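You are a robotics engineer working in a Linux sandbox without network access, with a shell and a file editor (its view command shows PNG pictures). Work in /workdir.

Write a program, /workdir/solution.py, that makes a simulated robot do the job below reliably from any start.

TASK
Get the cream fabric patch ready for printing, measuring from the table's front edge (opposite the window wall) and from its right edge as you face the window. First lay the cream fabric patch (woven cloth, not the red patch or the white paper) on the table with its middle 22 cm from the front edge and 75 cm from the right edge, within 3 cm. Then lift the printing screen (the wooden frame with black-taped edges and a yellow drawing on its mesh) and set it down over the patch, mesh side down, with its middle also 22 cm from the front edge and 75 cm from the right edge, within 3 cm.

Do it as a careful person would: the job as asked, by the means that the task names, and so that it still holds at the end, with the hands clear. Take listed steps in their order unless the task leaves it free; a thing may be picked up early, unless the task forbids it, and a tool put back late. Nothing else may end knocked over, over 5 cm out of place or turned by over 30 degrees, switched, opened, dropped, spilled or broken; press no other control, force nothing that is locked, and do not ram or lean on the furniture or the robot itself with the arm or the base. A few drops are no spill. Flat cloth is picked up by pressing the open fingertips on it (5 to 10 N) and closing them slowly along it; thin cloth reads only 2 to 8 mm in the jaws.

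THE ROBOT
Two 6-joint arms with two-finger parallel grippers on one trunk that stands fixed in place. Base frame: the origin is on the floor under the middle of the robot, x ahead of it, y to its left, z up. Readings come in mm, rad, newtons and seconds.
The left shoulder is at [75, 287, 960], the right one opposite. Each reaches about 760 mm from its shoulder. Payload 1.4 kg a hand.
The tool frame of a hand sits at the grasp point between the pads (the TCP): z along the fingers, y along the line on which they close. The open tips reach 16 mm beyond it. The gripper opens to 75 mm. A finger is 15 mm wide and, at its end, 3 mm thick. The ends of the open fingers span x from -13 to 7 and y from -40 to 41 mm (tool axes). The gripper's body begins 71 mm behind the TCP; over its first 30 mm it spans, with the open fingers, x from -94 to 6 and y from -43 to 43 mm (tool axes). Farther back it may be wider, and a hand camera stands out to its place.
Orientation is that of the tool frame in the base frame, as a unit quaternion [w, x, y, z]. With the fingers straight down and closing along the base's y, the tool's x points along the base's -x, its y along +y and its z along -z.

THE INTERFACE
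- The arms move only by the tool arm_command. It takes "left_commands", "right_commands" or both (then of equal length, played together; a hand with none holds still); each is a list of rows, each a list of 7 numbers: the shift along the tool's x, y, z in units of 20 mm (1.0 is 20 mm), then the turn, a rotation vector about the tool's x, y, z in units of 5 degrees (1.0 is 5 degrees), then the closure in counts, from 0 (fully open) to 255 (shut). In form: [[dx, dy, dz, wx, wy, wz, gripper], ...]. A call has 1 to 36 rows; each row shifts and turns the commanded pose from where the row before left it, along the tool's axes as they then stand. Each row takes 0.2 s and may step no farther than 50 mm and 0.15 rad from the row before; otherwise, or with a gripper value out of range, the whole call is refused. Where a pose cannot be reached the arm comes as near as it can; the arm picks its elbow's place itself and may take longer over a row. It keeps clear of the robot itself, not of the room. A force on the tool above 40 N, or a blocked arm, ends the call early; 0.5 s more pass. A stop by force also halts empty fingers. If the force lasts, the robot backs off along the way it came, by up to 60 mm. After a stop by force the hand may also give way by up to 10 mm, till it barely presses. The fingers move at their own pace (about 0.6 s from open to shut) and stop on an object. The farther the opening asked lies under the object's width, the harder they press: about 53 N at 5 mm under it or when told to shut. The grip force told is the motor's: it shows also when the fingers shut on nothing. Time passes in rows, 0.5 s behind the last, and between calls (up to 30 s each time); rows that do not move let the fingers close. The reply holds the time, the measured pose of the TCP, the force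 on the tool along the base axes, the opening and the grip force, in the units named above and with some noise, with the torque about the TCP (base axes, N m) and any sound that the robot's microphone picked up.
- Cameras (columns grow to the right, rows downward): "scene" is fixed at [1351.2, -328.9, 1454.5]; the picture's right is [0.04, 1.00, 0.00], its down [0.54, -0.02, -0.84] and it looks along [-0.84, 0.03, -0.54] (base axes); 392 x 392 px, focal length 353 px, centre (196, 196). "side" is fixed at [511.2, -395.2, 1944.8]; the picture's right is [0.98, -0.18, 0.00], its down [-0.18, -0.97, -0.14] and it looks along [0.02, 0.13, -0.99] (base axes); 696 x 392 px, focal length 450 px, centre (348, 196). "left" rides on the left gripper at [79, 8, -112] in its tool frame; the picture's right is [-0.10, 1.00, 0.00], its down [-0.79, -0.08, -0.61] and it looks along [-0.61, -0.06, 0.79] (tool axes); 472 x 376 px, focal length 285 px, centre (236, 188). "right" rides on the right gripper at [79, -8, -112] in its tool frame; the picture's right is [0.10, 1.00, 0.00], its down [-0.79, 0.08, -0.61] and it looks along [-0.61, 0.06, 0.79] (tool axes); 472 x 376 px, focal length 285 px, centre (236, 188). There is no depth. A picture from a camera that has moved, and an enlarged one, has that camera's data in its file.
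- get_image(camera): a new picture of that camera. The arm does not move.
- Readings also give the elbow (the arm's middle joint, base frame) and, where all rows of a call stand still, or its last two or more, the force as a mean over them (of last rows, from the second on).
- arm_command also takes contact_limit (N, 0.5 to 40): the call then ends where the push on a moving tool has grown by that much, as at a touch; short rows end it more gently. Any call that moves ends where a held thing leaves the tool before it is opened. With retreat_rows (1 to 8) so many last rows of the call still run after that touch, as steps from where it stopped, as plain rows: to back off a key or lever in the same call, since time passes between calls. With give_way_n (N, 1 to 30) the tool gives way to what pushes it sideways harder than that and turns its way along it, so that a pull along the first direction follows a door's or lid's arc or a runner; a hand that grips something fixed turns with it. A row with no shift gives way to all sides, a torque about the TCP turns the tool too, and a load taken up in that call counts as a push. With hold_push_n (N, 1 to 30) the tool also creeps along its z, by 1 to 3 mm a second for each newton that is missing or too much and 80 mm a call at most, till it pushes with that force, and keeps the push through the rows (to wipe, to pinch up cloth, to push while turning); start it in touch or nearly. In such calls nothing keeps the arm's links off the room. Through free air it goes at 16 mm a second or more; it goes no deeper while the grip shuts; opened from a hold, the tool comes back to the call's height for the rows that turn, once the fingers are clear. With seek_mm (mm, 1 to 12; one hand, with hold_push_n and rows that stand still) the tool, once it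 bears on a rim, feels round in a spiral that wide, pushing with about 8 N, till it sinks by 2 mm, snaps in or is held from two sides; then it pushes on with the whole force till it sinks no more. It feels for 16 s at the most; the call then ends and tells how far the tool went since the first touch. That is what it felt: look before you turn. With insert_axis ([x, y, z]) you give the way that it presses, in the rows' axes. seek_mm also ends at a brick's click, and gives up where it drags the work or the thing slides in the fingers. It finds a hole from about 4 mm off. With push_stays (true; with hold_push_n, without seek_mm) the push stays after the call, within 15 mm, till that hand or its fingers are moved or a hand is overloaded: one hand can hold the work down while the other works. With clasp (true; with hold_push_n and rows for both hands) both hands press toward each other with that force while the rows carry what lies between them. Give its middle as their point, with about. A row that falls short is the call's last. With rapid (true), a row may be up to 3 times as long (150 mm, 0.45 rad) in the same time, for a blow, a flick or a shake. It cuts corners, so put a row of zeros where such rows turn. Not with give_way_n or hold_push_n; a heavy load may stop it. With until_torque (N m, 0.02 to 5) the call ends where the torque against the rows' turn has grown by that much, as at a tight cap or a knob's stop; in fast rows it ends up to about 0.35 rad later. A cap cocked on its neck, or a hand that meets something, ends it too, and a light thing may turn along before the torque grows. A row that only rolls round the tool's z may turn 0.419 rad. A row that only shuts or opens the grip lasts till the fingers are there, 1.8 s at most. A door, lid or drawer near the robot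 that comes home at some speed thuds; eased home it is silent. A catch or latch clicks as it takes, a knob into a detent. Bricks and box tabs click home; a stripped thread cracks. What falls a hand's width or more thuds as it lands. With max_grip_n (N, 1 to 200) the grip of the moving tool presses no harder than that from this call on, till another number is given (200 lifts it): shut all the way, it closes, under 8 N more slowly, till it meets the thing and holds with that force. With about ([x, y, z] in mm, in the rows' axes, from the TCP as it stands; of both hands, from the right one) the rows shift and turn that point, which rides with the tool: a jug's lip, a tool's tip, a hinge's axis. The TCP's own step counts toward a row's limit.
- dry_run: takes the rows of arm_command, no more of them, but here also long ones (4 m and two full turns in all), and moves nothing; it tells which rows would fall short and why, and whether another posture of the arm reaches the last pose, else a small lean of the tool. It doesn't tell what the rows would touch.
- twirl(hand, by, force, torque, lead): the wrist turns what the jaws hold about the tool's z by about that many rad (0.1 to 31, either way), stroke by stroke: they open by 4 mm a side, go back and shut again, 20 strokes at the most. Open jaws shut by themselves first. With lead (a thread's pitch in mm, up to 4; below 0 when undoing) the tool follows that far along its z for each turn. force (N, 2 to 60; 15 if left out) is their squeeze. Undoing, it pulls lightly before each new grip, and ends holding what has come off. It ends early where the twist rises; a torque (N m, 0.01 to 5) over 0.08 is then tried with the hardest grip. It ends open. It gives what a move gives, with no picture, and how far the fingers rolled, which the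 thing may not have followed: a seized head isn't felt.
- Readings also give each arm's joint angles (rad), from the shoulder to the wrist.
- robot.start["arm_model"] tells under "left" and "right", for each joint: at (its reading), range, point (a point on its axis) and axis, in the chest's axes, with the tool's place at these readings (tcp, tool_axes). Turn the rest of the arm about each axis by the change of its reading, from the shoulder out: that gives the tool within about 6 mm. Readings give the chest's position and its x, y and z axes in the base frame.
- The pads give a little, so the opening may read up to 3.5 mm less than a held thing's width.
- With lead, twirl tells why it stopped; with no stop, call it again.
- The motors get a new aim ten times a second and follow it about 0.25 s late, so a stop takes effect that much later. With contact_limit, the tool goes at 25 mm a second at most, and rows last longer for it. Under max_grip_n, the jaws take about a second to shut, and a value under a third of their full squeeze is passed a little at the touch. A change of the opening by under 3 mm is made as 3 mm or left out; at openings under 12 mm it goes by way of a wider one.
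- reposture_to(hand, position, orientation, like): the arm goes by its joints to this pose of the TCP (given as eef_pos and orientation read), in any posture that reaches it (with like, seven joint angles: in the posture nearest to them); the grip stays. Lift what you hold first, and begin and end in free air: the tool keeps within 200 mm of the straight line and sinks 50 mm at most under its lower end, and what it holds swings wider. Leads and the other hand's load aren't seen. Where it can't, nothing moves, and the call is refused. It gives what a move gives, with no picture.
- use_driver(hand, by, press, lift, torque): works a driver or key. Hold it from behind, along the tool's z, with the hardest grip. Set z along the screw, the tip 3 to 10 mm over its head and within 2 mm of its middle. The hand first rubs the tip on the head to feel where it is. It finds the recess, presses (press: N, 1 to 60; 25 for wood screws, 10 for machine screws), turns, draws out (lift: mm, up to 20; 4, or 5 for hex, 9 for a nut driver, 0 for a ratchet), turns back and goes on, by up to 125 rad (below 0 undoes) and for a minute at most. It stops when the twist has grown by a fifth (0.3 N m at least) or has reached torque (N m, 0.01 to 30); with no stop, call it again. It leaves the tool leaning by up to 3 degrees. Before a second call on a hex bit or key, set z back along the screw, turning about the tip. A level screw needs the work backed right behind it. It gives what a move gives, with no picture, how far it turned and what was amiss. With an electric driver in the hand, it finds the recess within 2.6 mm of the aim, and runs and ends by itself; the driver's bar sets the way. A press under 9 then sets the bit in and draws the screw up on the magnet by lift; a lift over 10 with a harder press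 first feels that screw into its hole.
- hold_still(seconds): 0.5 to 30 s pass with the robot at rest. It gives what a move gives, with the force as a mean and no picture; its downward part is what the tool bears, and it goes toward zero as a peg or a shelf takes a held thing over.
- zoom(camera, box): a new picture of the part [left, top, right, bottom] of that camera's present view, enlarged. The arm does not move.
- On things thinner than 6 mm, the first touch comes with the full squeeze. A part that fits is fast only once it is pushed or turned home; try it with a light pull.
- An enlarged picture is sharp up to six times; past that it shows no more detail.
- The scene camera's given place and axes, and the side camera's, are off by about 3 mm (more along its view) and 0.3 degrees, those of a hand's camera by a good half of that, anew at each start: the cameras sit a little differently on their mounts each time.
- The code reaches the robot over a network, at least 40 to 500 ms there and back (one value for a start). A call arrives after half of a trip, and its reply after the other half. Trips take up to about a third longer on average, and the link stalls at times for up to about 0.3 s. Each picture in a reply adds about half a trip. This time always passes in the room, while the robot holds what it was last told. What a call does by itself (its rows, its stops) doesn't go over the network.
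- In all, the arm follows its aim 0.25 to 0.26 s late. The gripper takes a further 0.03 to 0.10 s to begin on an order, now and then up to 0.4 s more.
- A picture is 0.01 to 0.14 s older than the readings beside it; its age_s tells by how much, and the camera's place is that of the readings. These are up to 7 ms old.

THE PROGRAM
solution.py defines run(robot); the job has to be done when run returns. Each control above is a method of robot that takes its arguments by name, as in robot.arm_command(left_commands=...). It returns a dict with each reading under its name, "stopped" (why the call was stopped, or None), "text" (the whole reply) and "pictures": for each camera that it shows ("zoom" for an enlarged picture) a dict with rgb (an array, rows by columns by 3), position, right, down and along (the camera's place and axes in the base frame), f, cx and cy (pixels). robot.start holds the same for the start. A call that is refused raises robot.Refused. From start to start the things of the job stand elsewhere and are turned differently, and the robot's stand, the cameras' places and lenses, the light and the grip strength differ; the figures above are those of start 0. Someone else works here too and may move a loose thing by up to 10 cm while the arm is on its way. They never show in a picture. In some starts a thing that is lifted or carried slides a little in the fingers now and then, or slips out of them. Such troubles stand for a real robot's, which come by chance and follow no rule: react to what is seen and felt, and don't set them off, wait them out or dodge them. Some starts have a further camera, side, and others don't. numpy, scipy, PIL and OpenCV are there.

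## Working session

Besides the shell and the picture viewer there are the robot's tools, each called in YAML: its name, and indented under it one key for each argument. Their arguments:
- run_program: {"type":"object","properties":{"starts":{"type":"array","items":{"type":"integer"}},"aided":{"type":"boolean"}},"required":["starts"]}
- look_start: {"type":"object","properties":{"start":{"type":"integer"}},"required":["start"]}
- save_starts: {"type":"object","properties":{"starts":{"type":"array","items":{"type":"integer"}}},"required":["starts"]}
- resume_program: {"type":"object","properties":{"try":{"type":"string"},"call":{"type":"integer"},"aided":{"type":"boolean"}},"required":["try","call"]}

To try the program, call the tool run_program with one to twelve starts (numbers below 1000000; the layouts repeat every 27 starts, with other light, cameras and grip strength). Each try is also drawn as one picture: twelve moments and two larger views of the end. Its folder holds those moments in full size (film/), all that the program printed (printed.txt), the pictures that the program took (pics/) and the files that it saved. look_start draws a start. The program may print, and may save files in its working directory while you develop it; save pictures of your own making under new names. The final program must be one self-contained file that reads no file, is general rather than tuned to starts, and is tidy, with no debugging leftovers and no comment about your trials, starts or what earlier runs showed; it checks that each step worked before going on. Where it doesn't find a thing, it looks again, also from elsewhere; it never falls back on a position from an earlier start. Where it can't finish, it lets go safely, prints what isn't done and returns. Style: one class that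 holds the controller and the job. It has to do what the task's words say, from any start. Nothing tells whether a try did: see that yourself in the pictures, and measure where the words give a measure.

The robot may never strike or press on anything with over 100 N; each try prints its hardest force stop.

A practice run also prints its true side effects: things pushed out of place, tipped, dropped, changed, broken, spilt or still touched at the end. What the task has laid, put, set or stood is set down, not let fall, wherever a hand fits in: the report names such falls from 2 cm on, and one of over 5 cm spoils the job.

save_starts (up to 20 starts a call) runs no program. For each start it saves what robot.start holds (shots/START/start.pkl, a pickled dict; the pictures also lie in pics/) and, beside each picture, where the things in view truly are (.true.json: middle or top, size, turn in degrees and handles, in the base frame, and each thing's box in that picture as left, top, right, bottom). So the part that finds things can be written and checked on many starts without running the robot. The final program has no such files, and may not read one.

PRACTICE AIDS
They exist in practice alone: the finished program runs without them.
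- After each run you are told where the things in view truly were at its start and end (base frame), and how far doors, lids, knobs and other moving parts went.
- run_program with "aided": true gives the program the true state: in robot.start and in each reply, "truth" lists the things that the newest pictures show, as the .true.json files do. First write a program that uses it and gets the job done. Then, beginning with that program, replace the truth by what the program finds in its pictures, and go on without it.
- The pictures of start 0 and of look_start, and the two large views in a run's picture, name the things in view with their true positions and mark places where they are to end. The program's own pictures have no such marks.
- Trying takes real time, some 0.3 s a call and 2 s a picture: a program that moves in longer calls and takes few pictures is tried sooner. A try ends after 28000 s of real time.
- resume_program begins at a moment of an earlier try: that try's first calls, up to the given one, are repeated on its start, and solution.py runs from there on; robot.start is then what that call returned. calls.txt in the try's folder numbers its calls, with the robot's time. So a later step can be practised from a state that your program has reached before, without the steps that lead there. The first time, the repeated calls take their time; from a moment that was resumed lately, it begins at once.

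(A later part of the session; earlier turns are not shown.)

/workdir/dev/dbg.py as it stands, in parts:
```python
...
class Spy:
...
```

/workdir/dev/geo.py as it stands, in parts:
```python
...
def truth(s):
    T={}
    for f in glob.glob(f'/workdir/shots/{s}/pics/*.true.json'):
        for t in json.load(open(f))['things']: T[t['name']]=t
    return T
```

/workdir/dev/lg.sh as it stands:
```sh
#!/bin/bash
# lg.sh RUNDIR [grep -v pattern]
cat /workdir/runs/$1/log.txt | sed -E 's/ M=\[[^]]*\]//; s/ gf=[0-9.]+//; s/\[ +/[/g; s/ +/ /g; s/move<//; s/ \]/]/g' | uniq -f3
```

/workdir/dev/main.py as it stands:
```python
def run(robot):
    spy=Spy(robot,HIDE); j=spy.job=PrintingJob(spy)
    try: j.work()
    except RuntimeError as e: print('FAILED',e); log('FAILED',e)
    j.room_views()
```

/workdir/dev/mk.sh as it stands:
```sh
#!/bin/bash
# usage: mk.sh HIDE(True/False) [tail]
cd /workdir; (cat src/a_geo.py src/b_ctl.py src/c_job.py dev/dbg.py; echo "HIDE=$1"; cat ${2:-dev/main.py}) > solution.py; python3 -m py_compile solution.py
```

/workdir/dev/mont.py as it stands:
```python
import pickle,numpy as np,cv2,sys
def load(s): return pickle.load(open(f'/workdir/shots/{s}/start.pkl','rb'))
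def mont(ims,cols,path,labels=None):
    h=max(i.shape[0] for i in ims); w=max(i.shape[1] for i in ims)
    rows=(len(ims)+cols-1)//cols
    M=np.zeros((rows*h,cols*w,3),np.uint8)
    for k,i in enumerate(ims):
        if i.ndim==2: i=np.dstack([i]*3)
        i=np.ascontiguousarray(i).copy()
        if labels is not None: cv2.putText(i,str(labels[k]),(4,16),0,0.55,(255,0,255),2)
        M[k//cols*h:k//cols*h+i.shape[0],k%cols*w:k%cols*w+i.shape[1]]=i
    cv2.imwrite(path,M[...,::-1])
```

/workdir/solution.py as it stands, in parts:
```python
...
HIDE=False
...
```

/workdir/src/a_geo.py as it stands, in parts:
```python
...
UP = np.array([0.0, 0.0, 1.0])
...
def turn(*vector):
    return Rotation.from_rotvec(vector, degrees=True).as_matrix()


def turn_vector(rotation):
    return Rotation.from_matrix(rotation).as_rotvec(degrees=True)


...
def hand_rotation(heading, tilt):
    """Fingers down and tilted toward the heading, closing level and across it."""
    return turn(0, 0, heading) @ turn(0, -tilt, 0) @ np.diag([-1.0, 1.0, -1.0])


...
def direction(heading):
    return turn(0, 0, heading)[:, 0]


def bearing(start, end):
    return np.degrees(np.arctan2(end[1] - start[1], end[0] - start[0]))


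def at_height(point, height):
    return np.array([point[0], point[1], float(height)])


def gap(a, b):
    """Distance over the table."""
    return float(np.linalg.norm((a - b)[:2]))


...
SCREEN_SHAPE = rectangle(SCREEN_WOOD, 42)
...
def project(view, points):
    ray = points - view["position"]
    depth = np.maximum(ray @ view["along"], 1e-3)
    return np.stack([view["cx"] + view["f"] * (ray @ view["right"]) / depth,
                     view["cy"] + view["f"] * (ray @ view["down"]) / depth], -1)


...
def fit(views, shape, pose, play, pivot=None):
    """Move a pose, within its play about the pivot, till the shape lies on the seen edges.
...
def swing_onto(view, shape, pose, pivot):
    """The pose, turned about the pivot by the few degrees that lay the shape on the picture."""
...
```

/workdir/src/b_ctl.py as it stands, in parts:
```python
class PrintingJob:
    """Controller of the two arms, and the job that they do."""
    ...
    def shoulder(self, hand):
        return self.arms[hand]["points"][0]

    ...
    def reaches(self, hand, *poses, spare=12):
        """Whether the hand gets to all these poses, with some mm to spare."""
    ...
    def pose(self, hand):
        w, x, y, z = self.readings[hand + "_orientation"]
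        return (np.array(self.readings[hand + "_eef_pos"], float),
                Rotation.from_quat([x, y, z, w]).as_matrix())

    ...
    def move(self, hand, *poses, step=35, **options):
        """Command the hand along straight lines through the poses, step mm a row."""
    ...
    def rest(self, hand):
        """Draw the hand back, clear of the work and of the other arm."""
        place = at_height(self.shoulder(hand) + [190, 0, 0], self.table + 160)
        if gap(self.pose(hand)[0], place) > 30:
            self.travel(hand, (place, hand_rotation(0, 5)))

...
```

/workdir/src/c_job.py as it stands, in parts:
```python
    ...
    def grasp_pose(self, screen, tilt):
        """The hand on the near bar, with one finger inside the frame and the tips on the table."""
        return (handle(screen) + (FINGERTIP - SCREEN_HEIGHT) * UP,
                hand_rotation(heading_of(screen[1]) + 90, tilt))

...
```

View /workdir/dev/v/a.png

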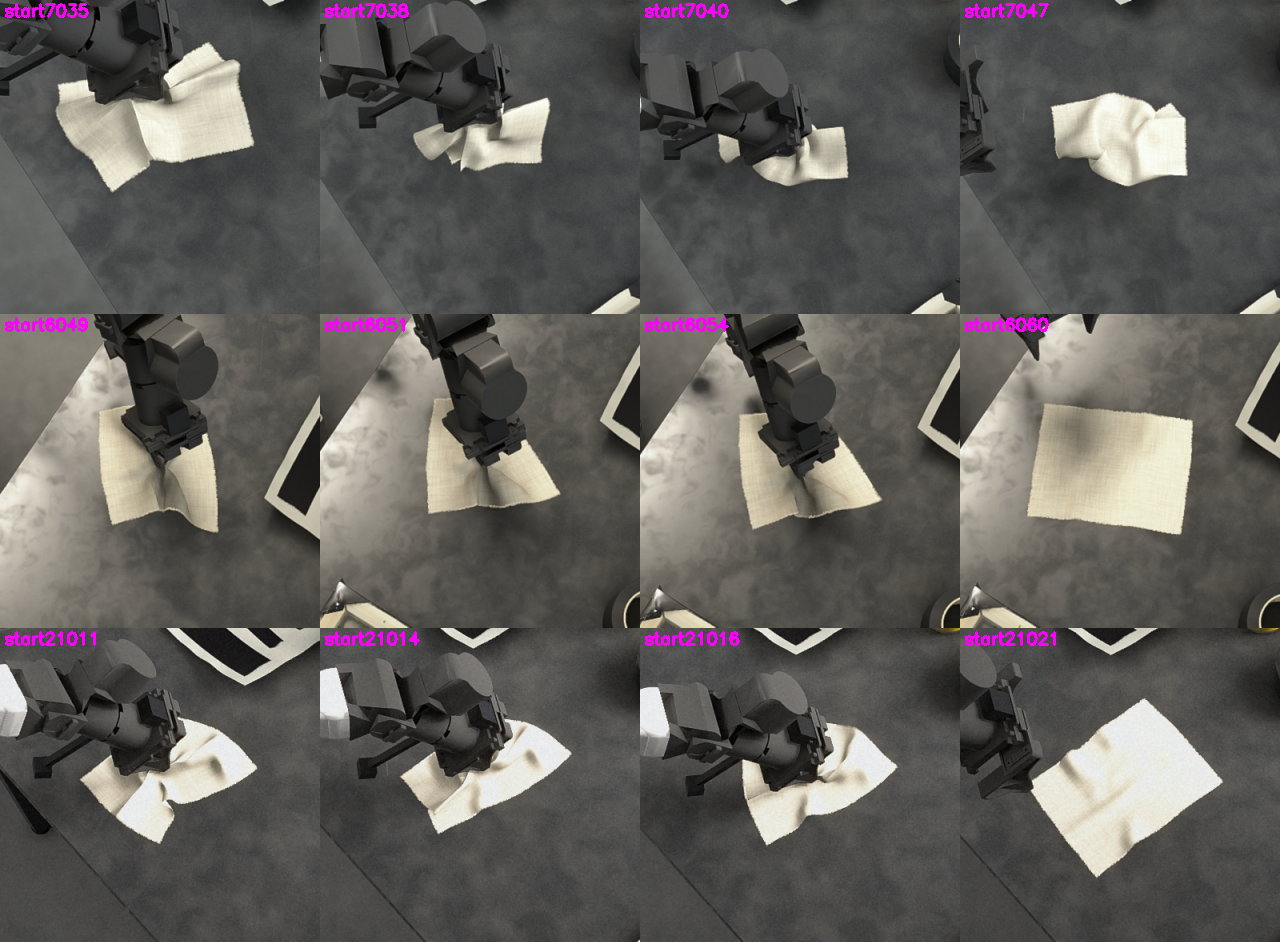

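```bash
cd /workdir; grep -n -E "blocked|out of reach" runs/013_start*/log.txt | sed -E 's/ M=\[[^]]*\]//; s/ +/ /g' | cut -c1-700; dev/lg.sh 013_start7 | head -24 | cut -c1-150; python3 - <<'E'
import pickle,numpy as np
np.set_printoptions(precision=3,suppress=True,linewidth=200)
d=pickle.load(open('shots/7/start.pkl','rb'))
for k,v in d['arm_model']['left'].items(): print(k,np.array(v).tolist())
E
```

```text
runs/013_start6/log.txt:47: #43[80.7] grip<carry l p=[598.7 3. 878. ] dp=[13.7 -9.6 31.1] dR=[-2.7 -4.7 -0.4] F=[-4.5 1.6 -0.9] w=6.1 gf=0.6 ["left hand out of reach, approached as far as the arm can: row 1 (row 1: the arm can't take that pose from this posture; short by 0.0 mm and 0.087 rad)"]
runs/013_start7/log.txt:9: #8[19.5] move<rise l p=[571.3 55.4 863.5] dp=[-12.7 5. -61.5] dR=[ 1.5 3.6 -0. ] F=[ 3.6 -1.6 -2.9] w=75.1 gf=0.1 ["left hand out of reach, approached as far as the arm can: row 5 (row 5: the arm can't take that pose from this posture; short by 12.0 mm and 0.0 rad)"]
runs/013_start7/log.txt:10: #9[20.7] move<rise l p=[581.2 50.2 890.2] dp=[ 9.9 -5.2 -34.8] dR=[-1.7 -3.9 0. ] F=[ 1.9 -0.6 -0.7] w=75.1 gf=0.0 ["left hand out of reach, approached as far as the arm can: row 2 (row 2: the arm can't take that pose from this posture; short by 12.0 mm and 0.0 rad)"]
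runs/013_start7/log.txt:11: #10[23.6] move<travel l p=[ 456.2 117.5 1005.2] dp=[-2.5 -2.8 5.2] dR=[-0.8 -0.7 0.1] F=[-8.2 3.9 -4.1] w=75.1 gf=0.0 stopped in row 6 (left hand): the arm was blocked; the commanded pose is now the measured one ['stops so far: 1', 'stopped in row 6 (left hand): the arm was blocked; the commanded pose is now the measured one']
runs/013_start7/log.txt:13: #12[25.8] move<travel l p=[501.1 98.7 980.5] dp=[-11.9 6.6 -19.5] dR=[1.7 3.9 0.1] F=[-7.1 3.2 -4.8] w=75.1 gf=0.1 stopped in row 2 (left hand): the arm was blocked; the commanded pose is now the measured one ['stops so far: 2', 'stopped in row 2 (left hand): the arm was blocked; the commanded pose is now the measured one']
runs/013_start7/log.txt:31: #28[63.8] move<carry l p=[601.9 83.5 894.8] dp=[1.1 6.9 7.4] dR=[-0.3 -0.1 -0.2] F=[2.2 0.6 0. ] w=2.0 gf=49.9 ["left hand out of reach, approached as far as the arm can: row 14 (row 14: the arm can't take that pose from this posture; short by 7.0 mm and 0.0 rad)", 'stops so far: 2']
runs/013_start7/log.txt:37: #34[80.8] move<rise l p=[604.7 73.7 896. ] dp=[ -6.7 2.6 -29. ] dR=[1.4 3.3 0. ] F=[ 5.6 -1.6 -0.3] w=75.1 gf=0.0 stopped in row 1 (left hand): the arm was blocked; the commanded pose is now the measured one ['stops so far: 3', 'stopped in row 1 (left hand): the arm was blocked; the commanded pose is now the measured one']
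 #1 zoom side patch [551.0, 221.0, 851.0] open 1.0 top 851.0 yaw -3 screen [540.0, -408.0, 859.0] yaw 0.0 tilt 0 z [850.0, 868.0]
 #2[2.5] travel r p=[249.8 -300.7 1011.7] dp=[-0.3 -0.8 1.7] dR=[-0.3 0.3 -0.2] F=[3.8 1.3 2.8] w=75.1 
 #3[4.6] travel l p=[444.2 272.5 1005.2] dp=[0.9 -1.4 5.2] dR=[0.2 -0.2 0.4] F=[4.1 -0.2 3.4] w=75.1 
 #4 get_image left patch [551.0, 221.0, 851.0] open 1.0 top 851.0 yaw -3 screen [540.0, -408.0, 859.0] yaw 0.0 tilt 0 z [850.0, 868.0]
register: left m 1.00 skew [-0.2 -7. -0.8] d [1.8 -1.5 -9.5]
 #5[6.8] down l p=[511.1 227.5 895.9] dp=[-2.2 1.6 2.4] dR=[-0.2 0.5 -0.1] F=[-7.4 2.2 -0.9] w=75.1 
 #6[10.1] press l p=[524. 223.4 855.9] dp=[18. -7. 23.9] dR=[-1.8 -4.6 -0.3] F=[2.6 0. 7.2] w=75.1 
 #7[17.6] slide l p=[584. 50.4 846.4] dp=[9. 3. 14.4] dR=[-0.2 -2.9 0.1] F=[1.9 0.4 2.5] w=75.1 
 #8[19.5] rise l p=[571.3 55.4 863.5] dp=[-12.7 5. -61.5] dR=[1.5 3.6 -0.] F=[3.6 -1.6 -2.9] w=75.1 ["left hand out of reach, approached as far as the
 #9[20.7] rise l p=[581.2 50.2 890.2] dp=[9.9 -5.2 -34.8] dR=[-1.7 -3.9 0.] F=[1.9 -0.6 -0.7] w=75.1 ["left hand out of reach, approached as far as th
 #10[23.6] travel l p=[456.2 117.5 1005.2] dp=[-2.5 -2.8 5.2] dR=[-0.8 -0.7 0.1] F=[-8.2 3.9 -4.1] w=75.1 stopped in row 6 (left hand): the arm was bl
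 #11 zoom side patch [622.0, 42.0, 851.0] open 1.0 top 851.0 yaw 4 screen [540.0, -408.0, 859.0] yaw 0.0 tilt 0 z [850.0, 868.0]
 #12[25.8] travel l p=[501.1 98.7 980.5] dp=[-11.9 6.6 -19.5] dR=[1.7 3.9 0.1] F=[-7.1 3.2 -4.8] w=75.1 stopped in row 2 (left hand): the arm was bloc
 #13 get_image left patch [622.0, 42.0, 851.0] open 1.0 top 851.0 yaw 4 screen [540.0, -408.0, 859.0] yaw 0.0 tilt 0 z [850.0, 868.0]
register: left m 0.35 skew [11.9 2.2 -1.6] d [0.3 -4.2 0.1]
 #14[27.9] down l p=[588.3 55.1 907.4] dp=[2.6 -3.6 4.4] dR=[0. -0.6 -0.2] F=[-0.9 0.8 -0.5] w=75.1 ['stops so far: 2']
 #15[31.3] press l p=[585.4 57.3 861.3] dp=[9.3 -6.6 21.6] dR=[-0.8 -2.3 -0.1] F=[-1.4 0.8 2.2] w=75.1 ['stops so far: 2']
 #16[32.5] press l p=[587.8 57. 857.7] dp=[11.7 -6.9 24.7] dR=[-1. -2.6 -0.] F=[-0.5 -0.9 1.2] w=75.1 ['stops so far: 2']
 #17[39.9] slide l p=[530.4 233.1 853.5] dp=[23.3 -13.8 20.5] dR=[-2.2 -4.6 -0.3] F=[4.1 -1.2 2.1] w=75.1 ['stops so far: 2']
 #18[42.2] rise l p=[535. 231.6 926.5] dp=[4.6 -1.5 1.5] dR=[-0.2 -0.4 0.1] F=[5.2 0.6 -0.5] w=75.1 ['stops so far: 2']
 #19[44.2] travel l p=[427.3 289.7 1005.5] dp=[6.6 -3.8 5.5] dR=[-0.4 -1.2 0.1] F=[6.1 1.7 4.] w=75.1 ['stops so far: 2']
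 #20 zoom side patch [556.0, 224.0, 851.0] open 1.0 top 851.0 yaw -5 screen [540.0, -408.0, 859.0] yaw 0.0 tilt 0 z [850.0, 868.0]
 #21[45.6] travel l p=[445.9 269.8 1005.2] dp=[0.6 -0.5 5.2] dR=[-0.9 -0.6 -0.4] F=[-5.5 -0.2 -4.6] w=75.1 ['stops so far: 2']
 #22 get_image left patch [556.0, 224.0, 851.0] open 1.0 top 851.0 yaw -5 screen [540.0, -408.0, 859.0] yaw 0.0 tilt 0 z [850.0, 868.0]
at [0.49166, 0.18884, 0.0, 1.49749, 1.46398, 1.56783, 0.48712]
range [[-2.58309, 3.01942], [-1.53589, 2.05949], [0.0, 0.0], [0.03491, 3.05433], [-1.53589, 1.53589], [0.03491, 3.10669], [-2.05949, 2.05949]]
point [[60.0, 300.0, -40.9], [77.6, 290.5, 0.0], [77.6, 290.5, 0.0], [121.3, 267.1, 259.3], [342.0, 149.0, 290.6], [376.2, 130.7, 216.3], [341.1, 149.4, 181.3]]
axis [[0.0, 0.0, -1.0], [0.4721, 0.8816, 0.0], [0.0, 0.0, 0.0], [0.4721, 0.8816, 0.0], [0.4721, 0.8816, 0.0], [0.8815, -0.4721, -0.0088], [0.0091, -0.0015, 1.0]]
slides [False, False, False, False, False, False, False]
tcp [295.9, 149.8, 50.8]
tool_axes [[-1.0, 0.0045, 0.0092], [0.0045, 1.0, 0.0015], [-0.0091, 0.0015, -1.0]]
```

```bash
cd /workdir; export OMP_NUM_THREADS=1; cat > dev/t15.py <<'E'
import sys,os,time; sys.path.insert(0,'dev')
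from mont import *; from geo import truth
exec(open('src/a_geo.py').read()+open('src/b_ctl.py').read()+open('src/c_job.py').read())
class Fake:
    def __init__(s,d): s.start=d
j=PrintingJob(Fake(load(0)))
def spare(h,c,tilt,along=0):
    S=(np.array([c[0],c[1]+along,868.]),np.eye(3)); p,R=j.grasp_pose(S,tilt)
    if h=='left': R=hand_rotation(-90,tilt)
    laden=p+50*UP+[15,0,0],turn(0,-8,0)@R
    out=[]
    for P in((p+45*UP,R),laden):
        ok=[s for s in range(-60,81,5) if j.reaches(h,P,spare=s)]; out.append(max(ok) if ok else -99)
    return out
G=[(520,38),(570,38),(570,-12),(620,38),(620,-12),(620,-62)]
for g in G: print('goal',g,[(t,spare('right',(g[0],g[1]-8),t)) for t in(0,10,20,30,40)],'L',[(t,spare('left',(g[0],g[1]-8),t)) for t in(10,20,30)])
for s in(22,6,26,12,15,9,20,11,7,21):
    c=truth(s)['printing screen']['centre']; print(s,c[:2],[(t,spare('right',c,t)) for t in(-20,-10,0,10,20,30,40)])
E
python3 dev/t15.py; dev/lg.sh 012_start0 | sed -n '/plan_screen/,$p' | grep -v -E "zoom|get_image" | cut -c1-130
```

```text
goal (520, 38) [(0, [-5, 15]), (10, [35, 45]), (20, [65, 80]), (30, [80, 80]), (40, [80, 80])] L [(10, [75, 80]), (20, [80, 80]), (30, [80, 80])]
goal (570, 38) [(0, [-40, -20]), (10, [-5, 10]), (20, [30, 40]), (30, [55, 70]), (40, [80, 80])] L [(10, [35, 50]), (20, [60, 75]), (30, [80, 80])]
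goal (570, -12) [(0, [-5, 15]), (10, [30, 45]), (20, [55, 70]), (30, [80, 80]), (40, [80, 80])] L [(10, [5, 20]), (20, [35, 45]), (30, [65, 75])]
goal (620, 38) [(0, [-99, -55]), (10, [-40, -25]), (20, [-15, 0]), (30, [15, 30]), (40, [40, 55])] L [(10, [-5, 10]), (20, [20, 35]), (30, [40, 55])]
goal (620, -12) [(0, [-45, -20]), (10, [-15, 5]), (20, [15, 30]), (30, [40, 50]), (40, [60, 75])] L [(10, [-35, -20]), (20, [-5, 5]), (30, [20, 35])]
goal (620, -62) [(0, [-15, 10]), (10, [10, 30]), (20, [35, 50]), (30, [55, 70]), (40, [75, 80])] L [(10, [-99, -50]), (20, [-35, -25]), (30, [-5, 5])]
22 [709.0, -379.0] [(-20, [-10, 10]), (-10, [-15, 10]), (0, [-25, 5]), (10, [-35, -5]), (20, [-45, -15]), (30, [-99, -30]), (40, [-99, -60])]
6 [682.0, -440.0] [(-20, [25, 40]), (-10, [10, 35]), (0, [-5, 20]), (10, [-20, 5]), (20, [-45, -15]), (30, [-99, -40]), (40, [-99, -99])]
26 [654.0, -495.0] [(-20, [50, 65]), (-10, [30, 50]), (0, [10, 35]), (10, [-20, 15]), (20, [-50, -15]), (30, [-99, -99]), (40, [-99, -99])]
12 [626.0, -524.0] [(-20, [70, 80]), (-10, [50, 70]), (0, [25, 50]), (10, [-5, 25]), (20, [-99, -99]), (30, [-99, -99]), (40, [-99, -99])]
15 [639.0, -326.0] [(-20, [50, 70]), (-10, [50, 75]), (0, [50, 75]), (10, [45, 70]), (20, [35, 65]), (30, [25, 60]), (40, [5, 40])]
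9 [635.0, -431.0] [(-20, [70, 80]), (-10, [60, 80]), (0, [45, 70]), (10, [25, 55]), (20, [0, 35]), (30, [-35, 5]), (40, [-99, -99])]
20 [529.0, -505.0] [(-20, [80, 80]), (-10, [80, 80]), (0, [80, 80]), (10, [-99, -99]), (20, [-99, -99]), (30, [-99, -99]), (40, [-99, -99])]
11 [482.0, -329.0] [(-20, [80, 80]), (-10, [80, 80]), (0, [80, 80]), (10, [80, 80]), (20, [80, 80]), (30, [80, 80]), (40, [80, 80])]
7 [540.0, -408.0] [(-20, [80, 80]), (-10, [80, 80]), (0, [80, 80]), (10, [80, 80]), (20, [80, 80]), (30, [60, 80]), (40, [-99, -99])]
21 [590.0, -468.0] [(-20, [80, 80]), (-10, [80, 80]), (0, [80, 80]), (10, [50, 80]), (20, [15, 55]), (30, [-99, -99]), (40, [-99, -99])]
plan_screen: tilt 10 stop [568.1 -22.1 865.8]
 #50[89.5] travel l p=[251.1 297.7 1008.3] dp=[1.1 -2.3 0.5] dR=[-0.2 -0.4 0.1] F=[4.2 -1.7 1.6] w=74.5 
 #51[93.0] travel r p=[418.6 -433.8 966.1] dp=[-1.1 1.3 1.] dR=[-0.1 -0.2 0.1] F=[-7.2 3.9 -3.8] w=74.9 
 #52[94.5] take_screen r p=[473.5 -454.8 916.9] dp=[-2.4 1.4 1.8] dR=[-0. 0.1 -0.] F=[-7.4 3.3 -2.1] w=74.9 
find_screen: [614.9 -455.9 865.8] [0. 0. 0.1] err [-3.1 0.1 -2.2]
register: right m 0.84 skew [6.7 2.3 -2.7] d [-1.8 -0.2 -0.4]
 #56[100.3] press r p=[478.3 -458.5 869.6] dp=[1.9 -0.4 18.8] dR=[-0.4 -0.7 -0.3] F=[1.5 0.3 7.2] w=74.9 
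 #57[101.5] press r p=[478.1 -458.6 870.] dp=[1.7 -0.5 14.4] dR=[-0.4 -0.7 -0.3] F=[0.9 0. 5.8] w=74.9 
 #58[102.8] take_screen r p=[477.8 -457. 870.9] dp=[1.5 -0.8 4.9] dR=[-0.3 -0.5 -0.1] F=[0.7 0.2 1.6] w=74.9 
 #59[105.0] grip<take_screen r p=[478.5 -457.4 870.4] dp=[2.2 -1.2 4.4] dR=[-0.2 -0.7 -0.1] F=[-2.2 1.1 1.3] w=28.5 
 #60[106.4] take_screen r p=[479.3 -458. 871.] dp=[0.8 -0.6 0.6] dR=[-0.1 -0.2 -0.] F=[3.4 -1.4 0.5] w=28.5 
 #61[107.5] take_screen r p=[479. -457.5 870.7] dp=[-0.3 0.5 -0.3] dR=[-0.1 0.1 0.] F=[-4.2 1.6 -1.] w=28.5 
take_screen: True
watch_screen: [614. -456.1 865.8] [-0. -0. 0.2] err [-3. -0.1 -2.2] ok=True
 #64[110.3] settle r p=[474.5 -457.6 875.6] dp=[-4.5 0.4 -13.6] dR=[0.1 2.6 -0.2] F=[0.7 1.1 -2.7] w=28.5 
 #65[112.5] settle r p=[465.8 -453.9 891.2] dp=[-17.5 4. -23.4] dR=[1.1 5.8 -0.4] F=[0.3 0. -6.3] w=28.5 
 #66[114.2] settle r p=[476.9 -457.1 900.8] dp=[-19.3 4.4 -23.5] dR=[1.4 6.3 -0.5] F=[-2.2 1.6 -5.6] w=28.5 
watch_screen: [610.2 -455.2 895.2] [0.4 -0.7 0.2] err [-2.8 -0.2 -2.8] ok=True
 #69[117.1] settle r p=[440.9 -457.9 908.4] dp=[-15.2 4.9 -18.] dR=[1.4 5.7 -0.7] F=[5.6 -2.1 -2.5] w=28.5 
 #70[125.2] settle r p=[434.5 -42.7 909.2] dp=[-15.6 -13.6 -11.8] dR=[-0.3 4.4 0.2] F=[-10.5 -9.8 -6.3] w=28.5 
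 #71[126.3] settle r p=[435.2 -31.1 909.5] dp=[-14.9 -2. -11.5] dR=[-0.3 4.2 0.2] F=[-6.4 -5.1 -6.4] w=28.5 
 #72[127.4] settle r p=[435.2 -23.8 904.] dp=[-14.6 -1.6 -10.4] dR=[-0.8 4.3 0.3] F=[5. 1.5 -1.3] w=28.5 
watch_screen: [571. -31. 896.9] [-2.6 -0.1 -0.] err [-3. 2. -5.1] ok=True
 #75[130.4] settle r p=[433.5 -17.8 884.8] dp=[-13.4 -3.5 -14.2] dR=[-1.4 4.8 0.2] F=[2.9 2.1 -1.5] w=28.5 
 #76[131.5] settle r p=[431.4 -16.7 874.9] dp=[-14.3 -4.3 -20.9] dR=[-1.7 5.1 0.] F=[8.4 6.1 -2.8] w=28.5 
watch_screen: [567.3 -24.1 865.2] [0.1 0.6 0.1] err [-2.7 1.9 -4.8] ok=True
 #79[133.9] settle r p=[431.5 -15.7 876.3] dp=[-14.8 -5. -22.6] dR=[-1.5 5.3 -0.2] F=[4. 3.1 -3.1] w=28.5 
 #80[137.7] carry_screen r p=[433.1 -11.9 874.5] dp=[1. 3.1 4.5] dR=[0.1 -0.6 -0.3] F=[-8.6 -6.2 -2.6] w=28.5 
watch_screen: [567.4 -18.1 865.8] [0. -0. 0.] err [-4.6 0.9 -4.2] ok=True
carry_screen: 
 #83[141.0] grip<release r p=[432.5 -12.5 873.8] dp=[0.4 2.5 3.8] dR=[-0. -0.5 -0.3] F=[0.8 1. 0.9] w=74.9 
 #84[142.9] rise r p=[432.4 -12. 927.] dp=[-0.1 0.5 4.2] dR=[0.1 -0.3 0.1] F=[-3.1 -2.2 -1.] w=74.9 
find_screen: [568.9 -17.8 863.8] [0. 0. 0.2] err [-2.1 1.2 -5.2]
 #87[148.1] travel r p=[251.5 -297.6 1009.8] dp=[1.5 2.4 2.] dR=[-0. -0. 0.5] F=[-0.5 0.2 1.1] w=74.9 
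```

View /workdir/runs/012_start0/film.png

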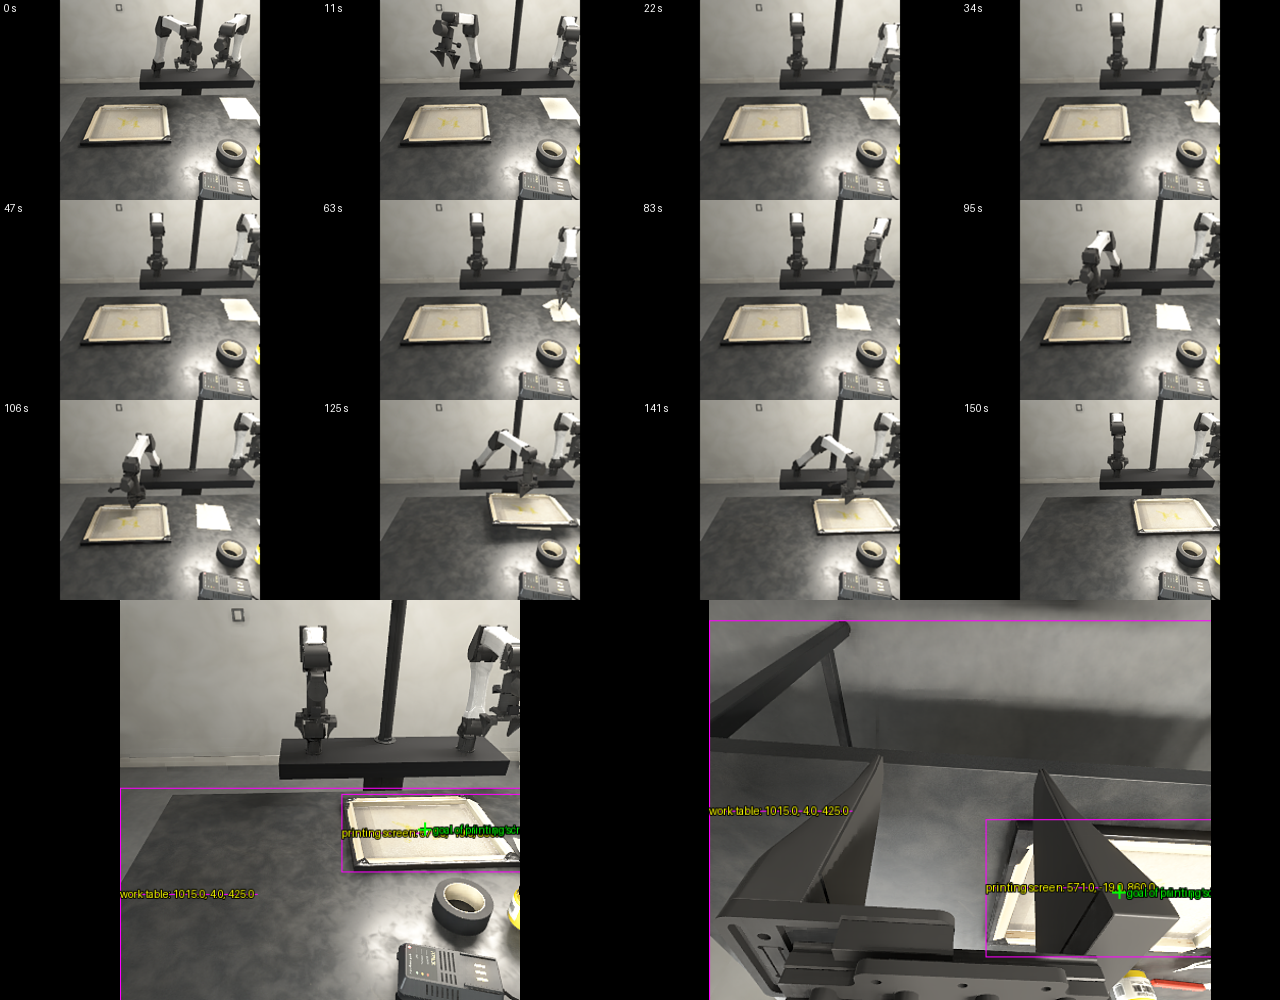

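```bash
cd /workdir; dev/lg.sh 012_start0 | grep -B3 register | grep -E "register|p=" | cut -c1-110; ls -d runs/011*; sed -n 1,30p dev/t13.py | cut -c1-220
```

```text
 #5[5.8] travel l p=[346.4 214.7 1008.4] dp=[-1. 0.9 0.6] dR=[-0.2 -0.3 0.1] F=[-5.1 1. -3.7] w=74.9 
register: left m 1.00 skew [1.2 1.3 -5.2] d [1.4 -5.2 -0.5]
 #7[9.6] travel r p=[390.1 -469.2 1081.8] dp=[-3.3 2.6 -1.] dR=[0.3 0.4 -0.2] F=[-3.4 2.7 -4.4] w=74.9 
register: right m 0.99 skew [1.4 1.5 -2.6] d [2.8 -2. 8.6]
register: left m 1.00 skew [4.6 -0. -3.2] d [4.6 1.1 7.9]
register: left m 0.94 skew [4.5 -0.2 -2.9] d [4.3 -0.1 8.4]
register: right m 0.84 skew [6.7 2.3 -2.7] d [-1.8 -0.2 -0.4]
runs/011_start1
runs/011_start10
runs/011_start1008
runs/011_start38
runs/011_start43
runs/011_start55
runs/011_start56
runs/011_start57
runs/011_start59
runs/011_start700018
runs/011_start8
runs/011_start999019
import sys,os,time,glob; sys.path.insert(0,'dev')
from mont import *
exec(open('src/a_geo.py').read())
np.set_printoptions(precision=1,suppress=True,linewidth=220)
ims=[]
for f in sorted(glob.glob('runs/011*/data.pkl')):
    D=pickle.load(open(f,'rb')); s=f.split('start')[1].split('/')[0]; T=D['T2']; o=f'{s:7s}'
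    t=np.array(T['printing screen']['centre'])+9*UP
    for k in('room','close'):
        for v in D[k]:
            v['pale']=v['pale'].astype(np.float32)
            p,m=fit([v],SCREEN_SHAPE,(t,np.eye(3)),ON_TABLE); p2,m2=fit([v],SCREEN_SHAPE,p,(30,30,20,.001,.001,10)); p3,m3=fit([v],SCREEN_SHAPE,p,(10,10,3,2,3,4),t-[139,0,0])
            o+=f' | {m:.2f} {(p[0]-t)[:2]} dz{p2[0][2]-868:5.1f} {turn_vector(p3[1])[:2]}'
    print(o); ims+=[D['close'][0]['rgb']]
print(ims[0].shape)
mont([cv2.resize(i,None,fx=.6,fy=.6,interpolation=cv2.INTER_AREA) for i in ims[:6]],3,'dev/v/a.png')
```

```bash
cd /workdir; export OMP_NUM_THREADS=1; cat > dev/t16.py <<'E'
import sys,os,time,glob; sys.path.insert(0,'dev')
from mont import *
exec(open('src/a_geo.py').read())
np.set_printoptions(precision=1,suppress=True,linewidth=220)
ims=[]
for f in sorted(glob.glob('runs/011*/data.pkl')):
    D=pickle.load(open(f,'rb')); s=f.split('start')[1].split('/')[0]; T=D['T2']; o=f'{s:7s}'
    P=(np.array(T['printing screen']['centre'])+9*UP,np.eye(3))
    for v,(tcp,R) in (D['hands']['right'],D['hover']):
        seen,m=fit([v],SCREEN_SHAPE,swing_onto(v,SCREEN_SHAPE,P,tcp),(8,8,8,5,5,5),tcp)
        E=seen[1].T; b=turn(0,0,bearing([60,-300],tcp))
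        o+=f' | m{m:.2f} arm {b.T@turn_vector(E)} d {tcp+E@(seen[0]-tcp)-P[0]}'
    print(o)
    im=v['rgb'].copy()
    for p in project(v,seen[0]+SCREEN_SHAPE[0]@seen[1].T): cv2.circle(im,(int(np.clip(p[0],-9,999)),int(np.clip(p[1],-9,999))),1,(255,0,0),-1)
    ims.append(im)
mont([cv2.resize(i,None,fx=.7,fy=.7,interpolation=cv2.INTER_AREA) for i in ims[:8]],4,'dev/v/a.png')
E
python3 dev/t16.py
```

```text
1       | m0.83 arm [-3.8 -1.5  2.4] d [0.4 0.  0.3] | m0.95 arm [-3.5 -2.6  4.6] d [-4.5  0.3  0.3]
10      | m0.62 arm [ 2.1 -0.4  4.5] d [-0.1  0.  -0.1] | m1.00 arm [-2.2 -1.5 -1.6] d [-5.3  0.2 -0.4]
1008    | m0.00 arm [0. 0. 0.] d [0. 0. 0.] | m1.00 arm [-0.  -0.  -2.7] d [-0.  0. -0.]
38      | m0.97 arm [-1.6  4.5  0.2] d [0.2 0.  0.2] | m0.92 arm [-3.4  2.6  2.7] d [-4.8  0.2  0.2]
43      | m0.62 arm [-0.7  2.   2.4] d [0.3 0.  0.3] | m1.00 arm [-2.2  0.6  4.1] d [-5.8  0.5  0.4]
55      | m0.77 arm [-3.7 -1.9  2.2] d [-0.1  0.1  0. ] | m1.00 arm [-3.5 -3.   4.4] d [-5.9  0.3  0.2]
56      | m0.68 arm [1.8 0.4 2.9] d [0.2 0.  0.3] | m1.00 arm [-0.3 -1.   4.9] d [-6.1  0.4  0.3]
57      | m0.52 arm [1.8 3.9 0.5] d [-0.1  0.  -0.1] | m0.85 arm [-1.5 -1.4  1.3] d [-4.9  0.1 -0.4]
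59      | m0.58 arm [0.8 2.7 3.6] d [ 0.2 -0.   0.3] | m0.82 arm [ 0.3 -0.7  1.1] d [-1.2  0.1 -0.1]
700018  | m0.62 arm [-0.8  1.9  2.6] d [-0.   0.4  0.4] | m0.92 arm [-3.3 -1.   4.1] d [-5.1  0.4  0.3]
999019  | m0.52 arm [1.5 4.8 1.4] d [ 0.1 -0.   0.1] | m0.82 arm [-0.8  0.1  2.3] d [-5.1  0.1 -0.2]
```

View /workdir/dev/v/a.png

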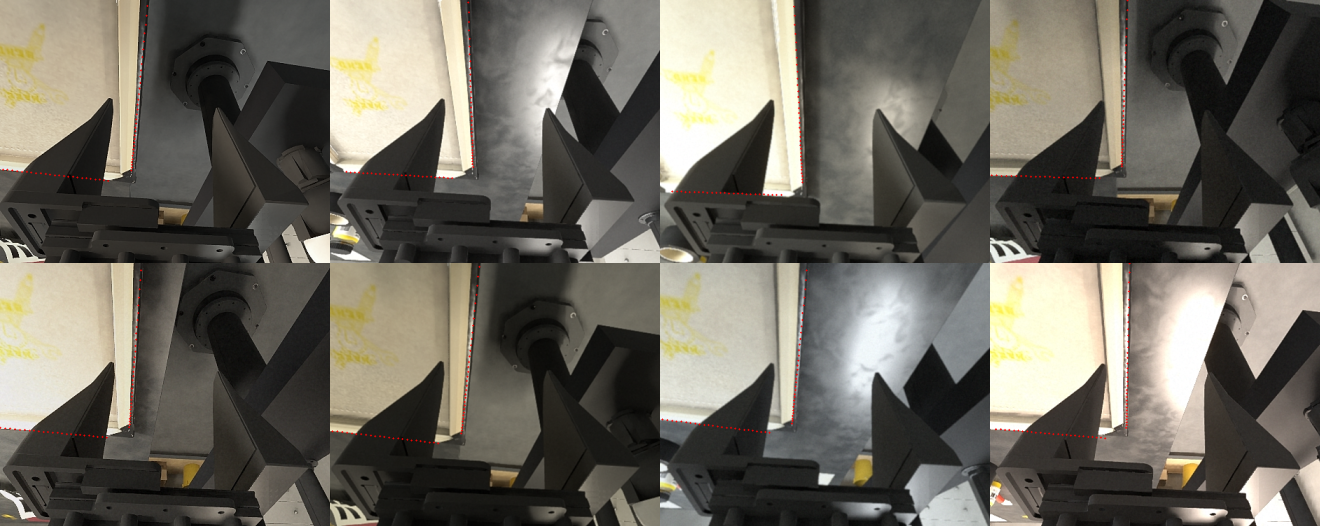

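```bash
cd /workdir; cat > /tmp/tail.py <<'E'
def run(robot):
    spy=Spy(robot,HIDE); j=spy.job=PrintingJob(spy); h='left'; R=hand_rotation(-25,28); s=j.shoulder(h)
    P=lambda r,z:(at_height(s+r*direction(-25),z),R)
    def show(t):
        p,Q=j.pose(h); c=j.command[h]
        print(t,'r',round(gap(p,s)),'z',round(p[2]),'dR',round(turn_vector(Q@R.T)@direction(65),1),'q',[round(v,2) for v in j.readings[h+'_joint angles'][1:5:1]],round(j.readings['clock'],1),(j.readings['stopped'] or '')[:50],'OOR' if 'out of reach' in j.readings['text'] else '')
    def still(): j.readings.update(robot.hold_still(seconds=1)); j.readings['stopped']=None; show('  still')
    j.rest('right'); j.move(h,P(438,1000)); show('a')
    j.move(h,P(498,1000)); show('fast498'); still()
    j.move(h,P(438,1000)); j.move(h,P(498,1000),step=10); show('slow498')
    j.move(h,P(500,930),step=15)
    for r in (530,550,565,580,595):
        j.move(h,P(r,930),step=8); show(f'{r} spare {max([k for k in range(-30,80,5) if j.reaches(h,P(r,930),spare=k)],default=-99)}')
    still(); j.move(h,P(500,930),step=8); show('back')
E
dev/mk.sh False /tmp/tail.py
```

```text
(no output)
```

run_program:
  starts: [7]

```text
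start 7: the program ran to its end; ended at 24 s after 14 calls; force stops 0; side effects: none; picture: runs/014_start7/film.png
truly, at the start (base frame, mm): fabric patch middle [551.0, 221.0, 851.0], its own corners [[437.0, 140.0, 851.0], [655.0, 129.0, 851.0], [664.0, 299.0, 851.0], [446.0, 309.0, 851.0]], 100% lying open; work table middle [1065.0, 54.0, 425.0], turned -90.0 degrees; printing screen middle [540.0, -408.0, 859.0], turned -90.0 degrees
truly, at the end (base frame, mm): fabric patch middle [551.0, 221.0, 851.0], its own corners [[437.0, 140.0, 851.0], [655.0, 129.0, 851.0], [664.0, 299.0, 851.0], [446.0, 309.0, 851.0]], 100% lying open; work table middle [1065.0, 54.0, 425.0], turned -90.0 degrees; printing screen middle [540.0, -408.0, 859.0], turned -90.0 degrees; long tape strip middle [739.0, 385.0, 857.0], its own corners [[709.0, 523.0, 860.0], [722.0, 249.0, 883.0], [769.0, 249.0, 874.0], [757.0, 524.0, 864.0]], 100% lying open; cloth tape roll middle [905.0, 35.0, 874.0], turned -90.0 degrees; release paper middle [785.0, 385.0, 859.0], its own corners [[695.0, 536.0, 863.0], [710.0, 234.0, 893.0], [876.0, 234.0, 862.0], [863.0, 536.0, 887.0]], 100% lying open; jar lid middle [930.0, 165.0, 936.0], turned -100.0 degrees; ink jar middle [930.0, 165.0, 895.0], turned -100.0 degrees
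a r 436 z 1002 dR 0.5 q [0.36, 0.0, 1.33, 0.96] 4.2  
fast498 r 498 z 1004 dR -0.0 q [0.66, 0.0, 0.88, 1.12] 5.3  
  still r 500 z 1008 dR -0.6 q [0.66, 0.0, 0.87, 1.11] 7.2  
slow498 r 498 z 1002 dR -0.0 q [0.65, 0.0, 0.9, 1.1] 10.5  
530 spare 40 r 527 z 933 dR -0.1 q [0.76, 0.0, 1.0, 0.9] 13.9  
550 spare 20 r 550 z 936 dR -0.3 q [0.9, 0.0, 0.74, 1.01] 15.3  
565 spare 5 r 560 z 926 dR 1.5 q [1.07, 0.0, 0.44, 1.17] 16.6  
580 spare -10 r 575 z 958 dR -4.1 q [1.1, 0.0, 0.28, 1.2] 18.1 stopped in row 2 (left hand): the arm was blocked; OOR
595 spare -25 r 571 z 940 dR -1.6 q [1.13, 0.0, 0.28, 1.22] 19.2  OOR
  still r 571 z 940 dR -1.6 q [1.13, 0.0, 0.28, 1.22] 21.1  
back r 493 z 916 dR 2.4 q [0.64, 0.0, 1.25, 0.81] 23.9
```

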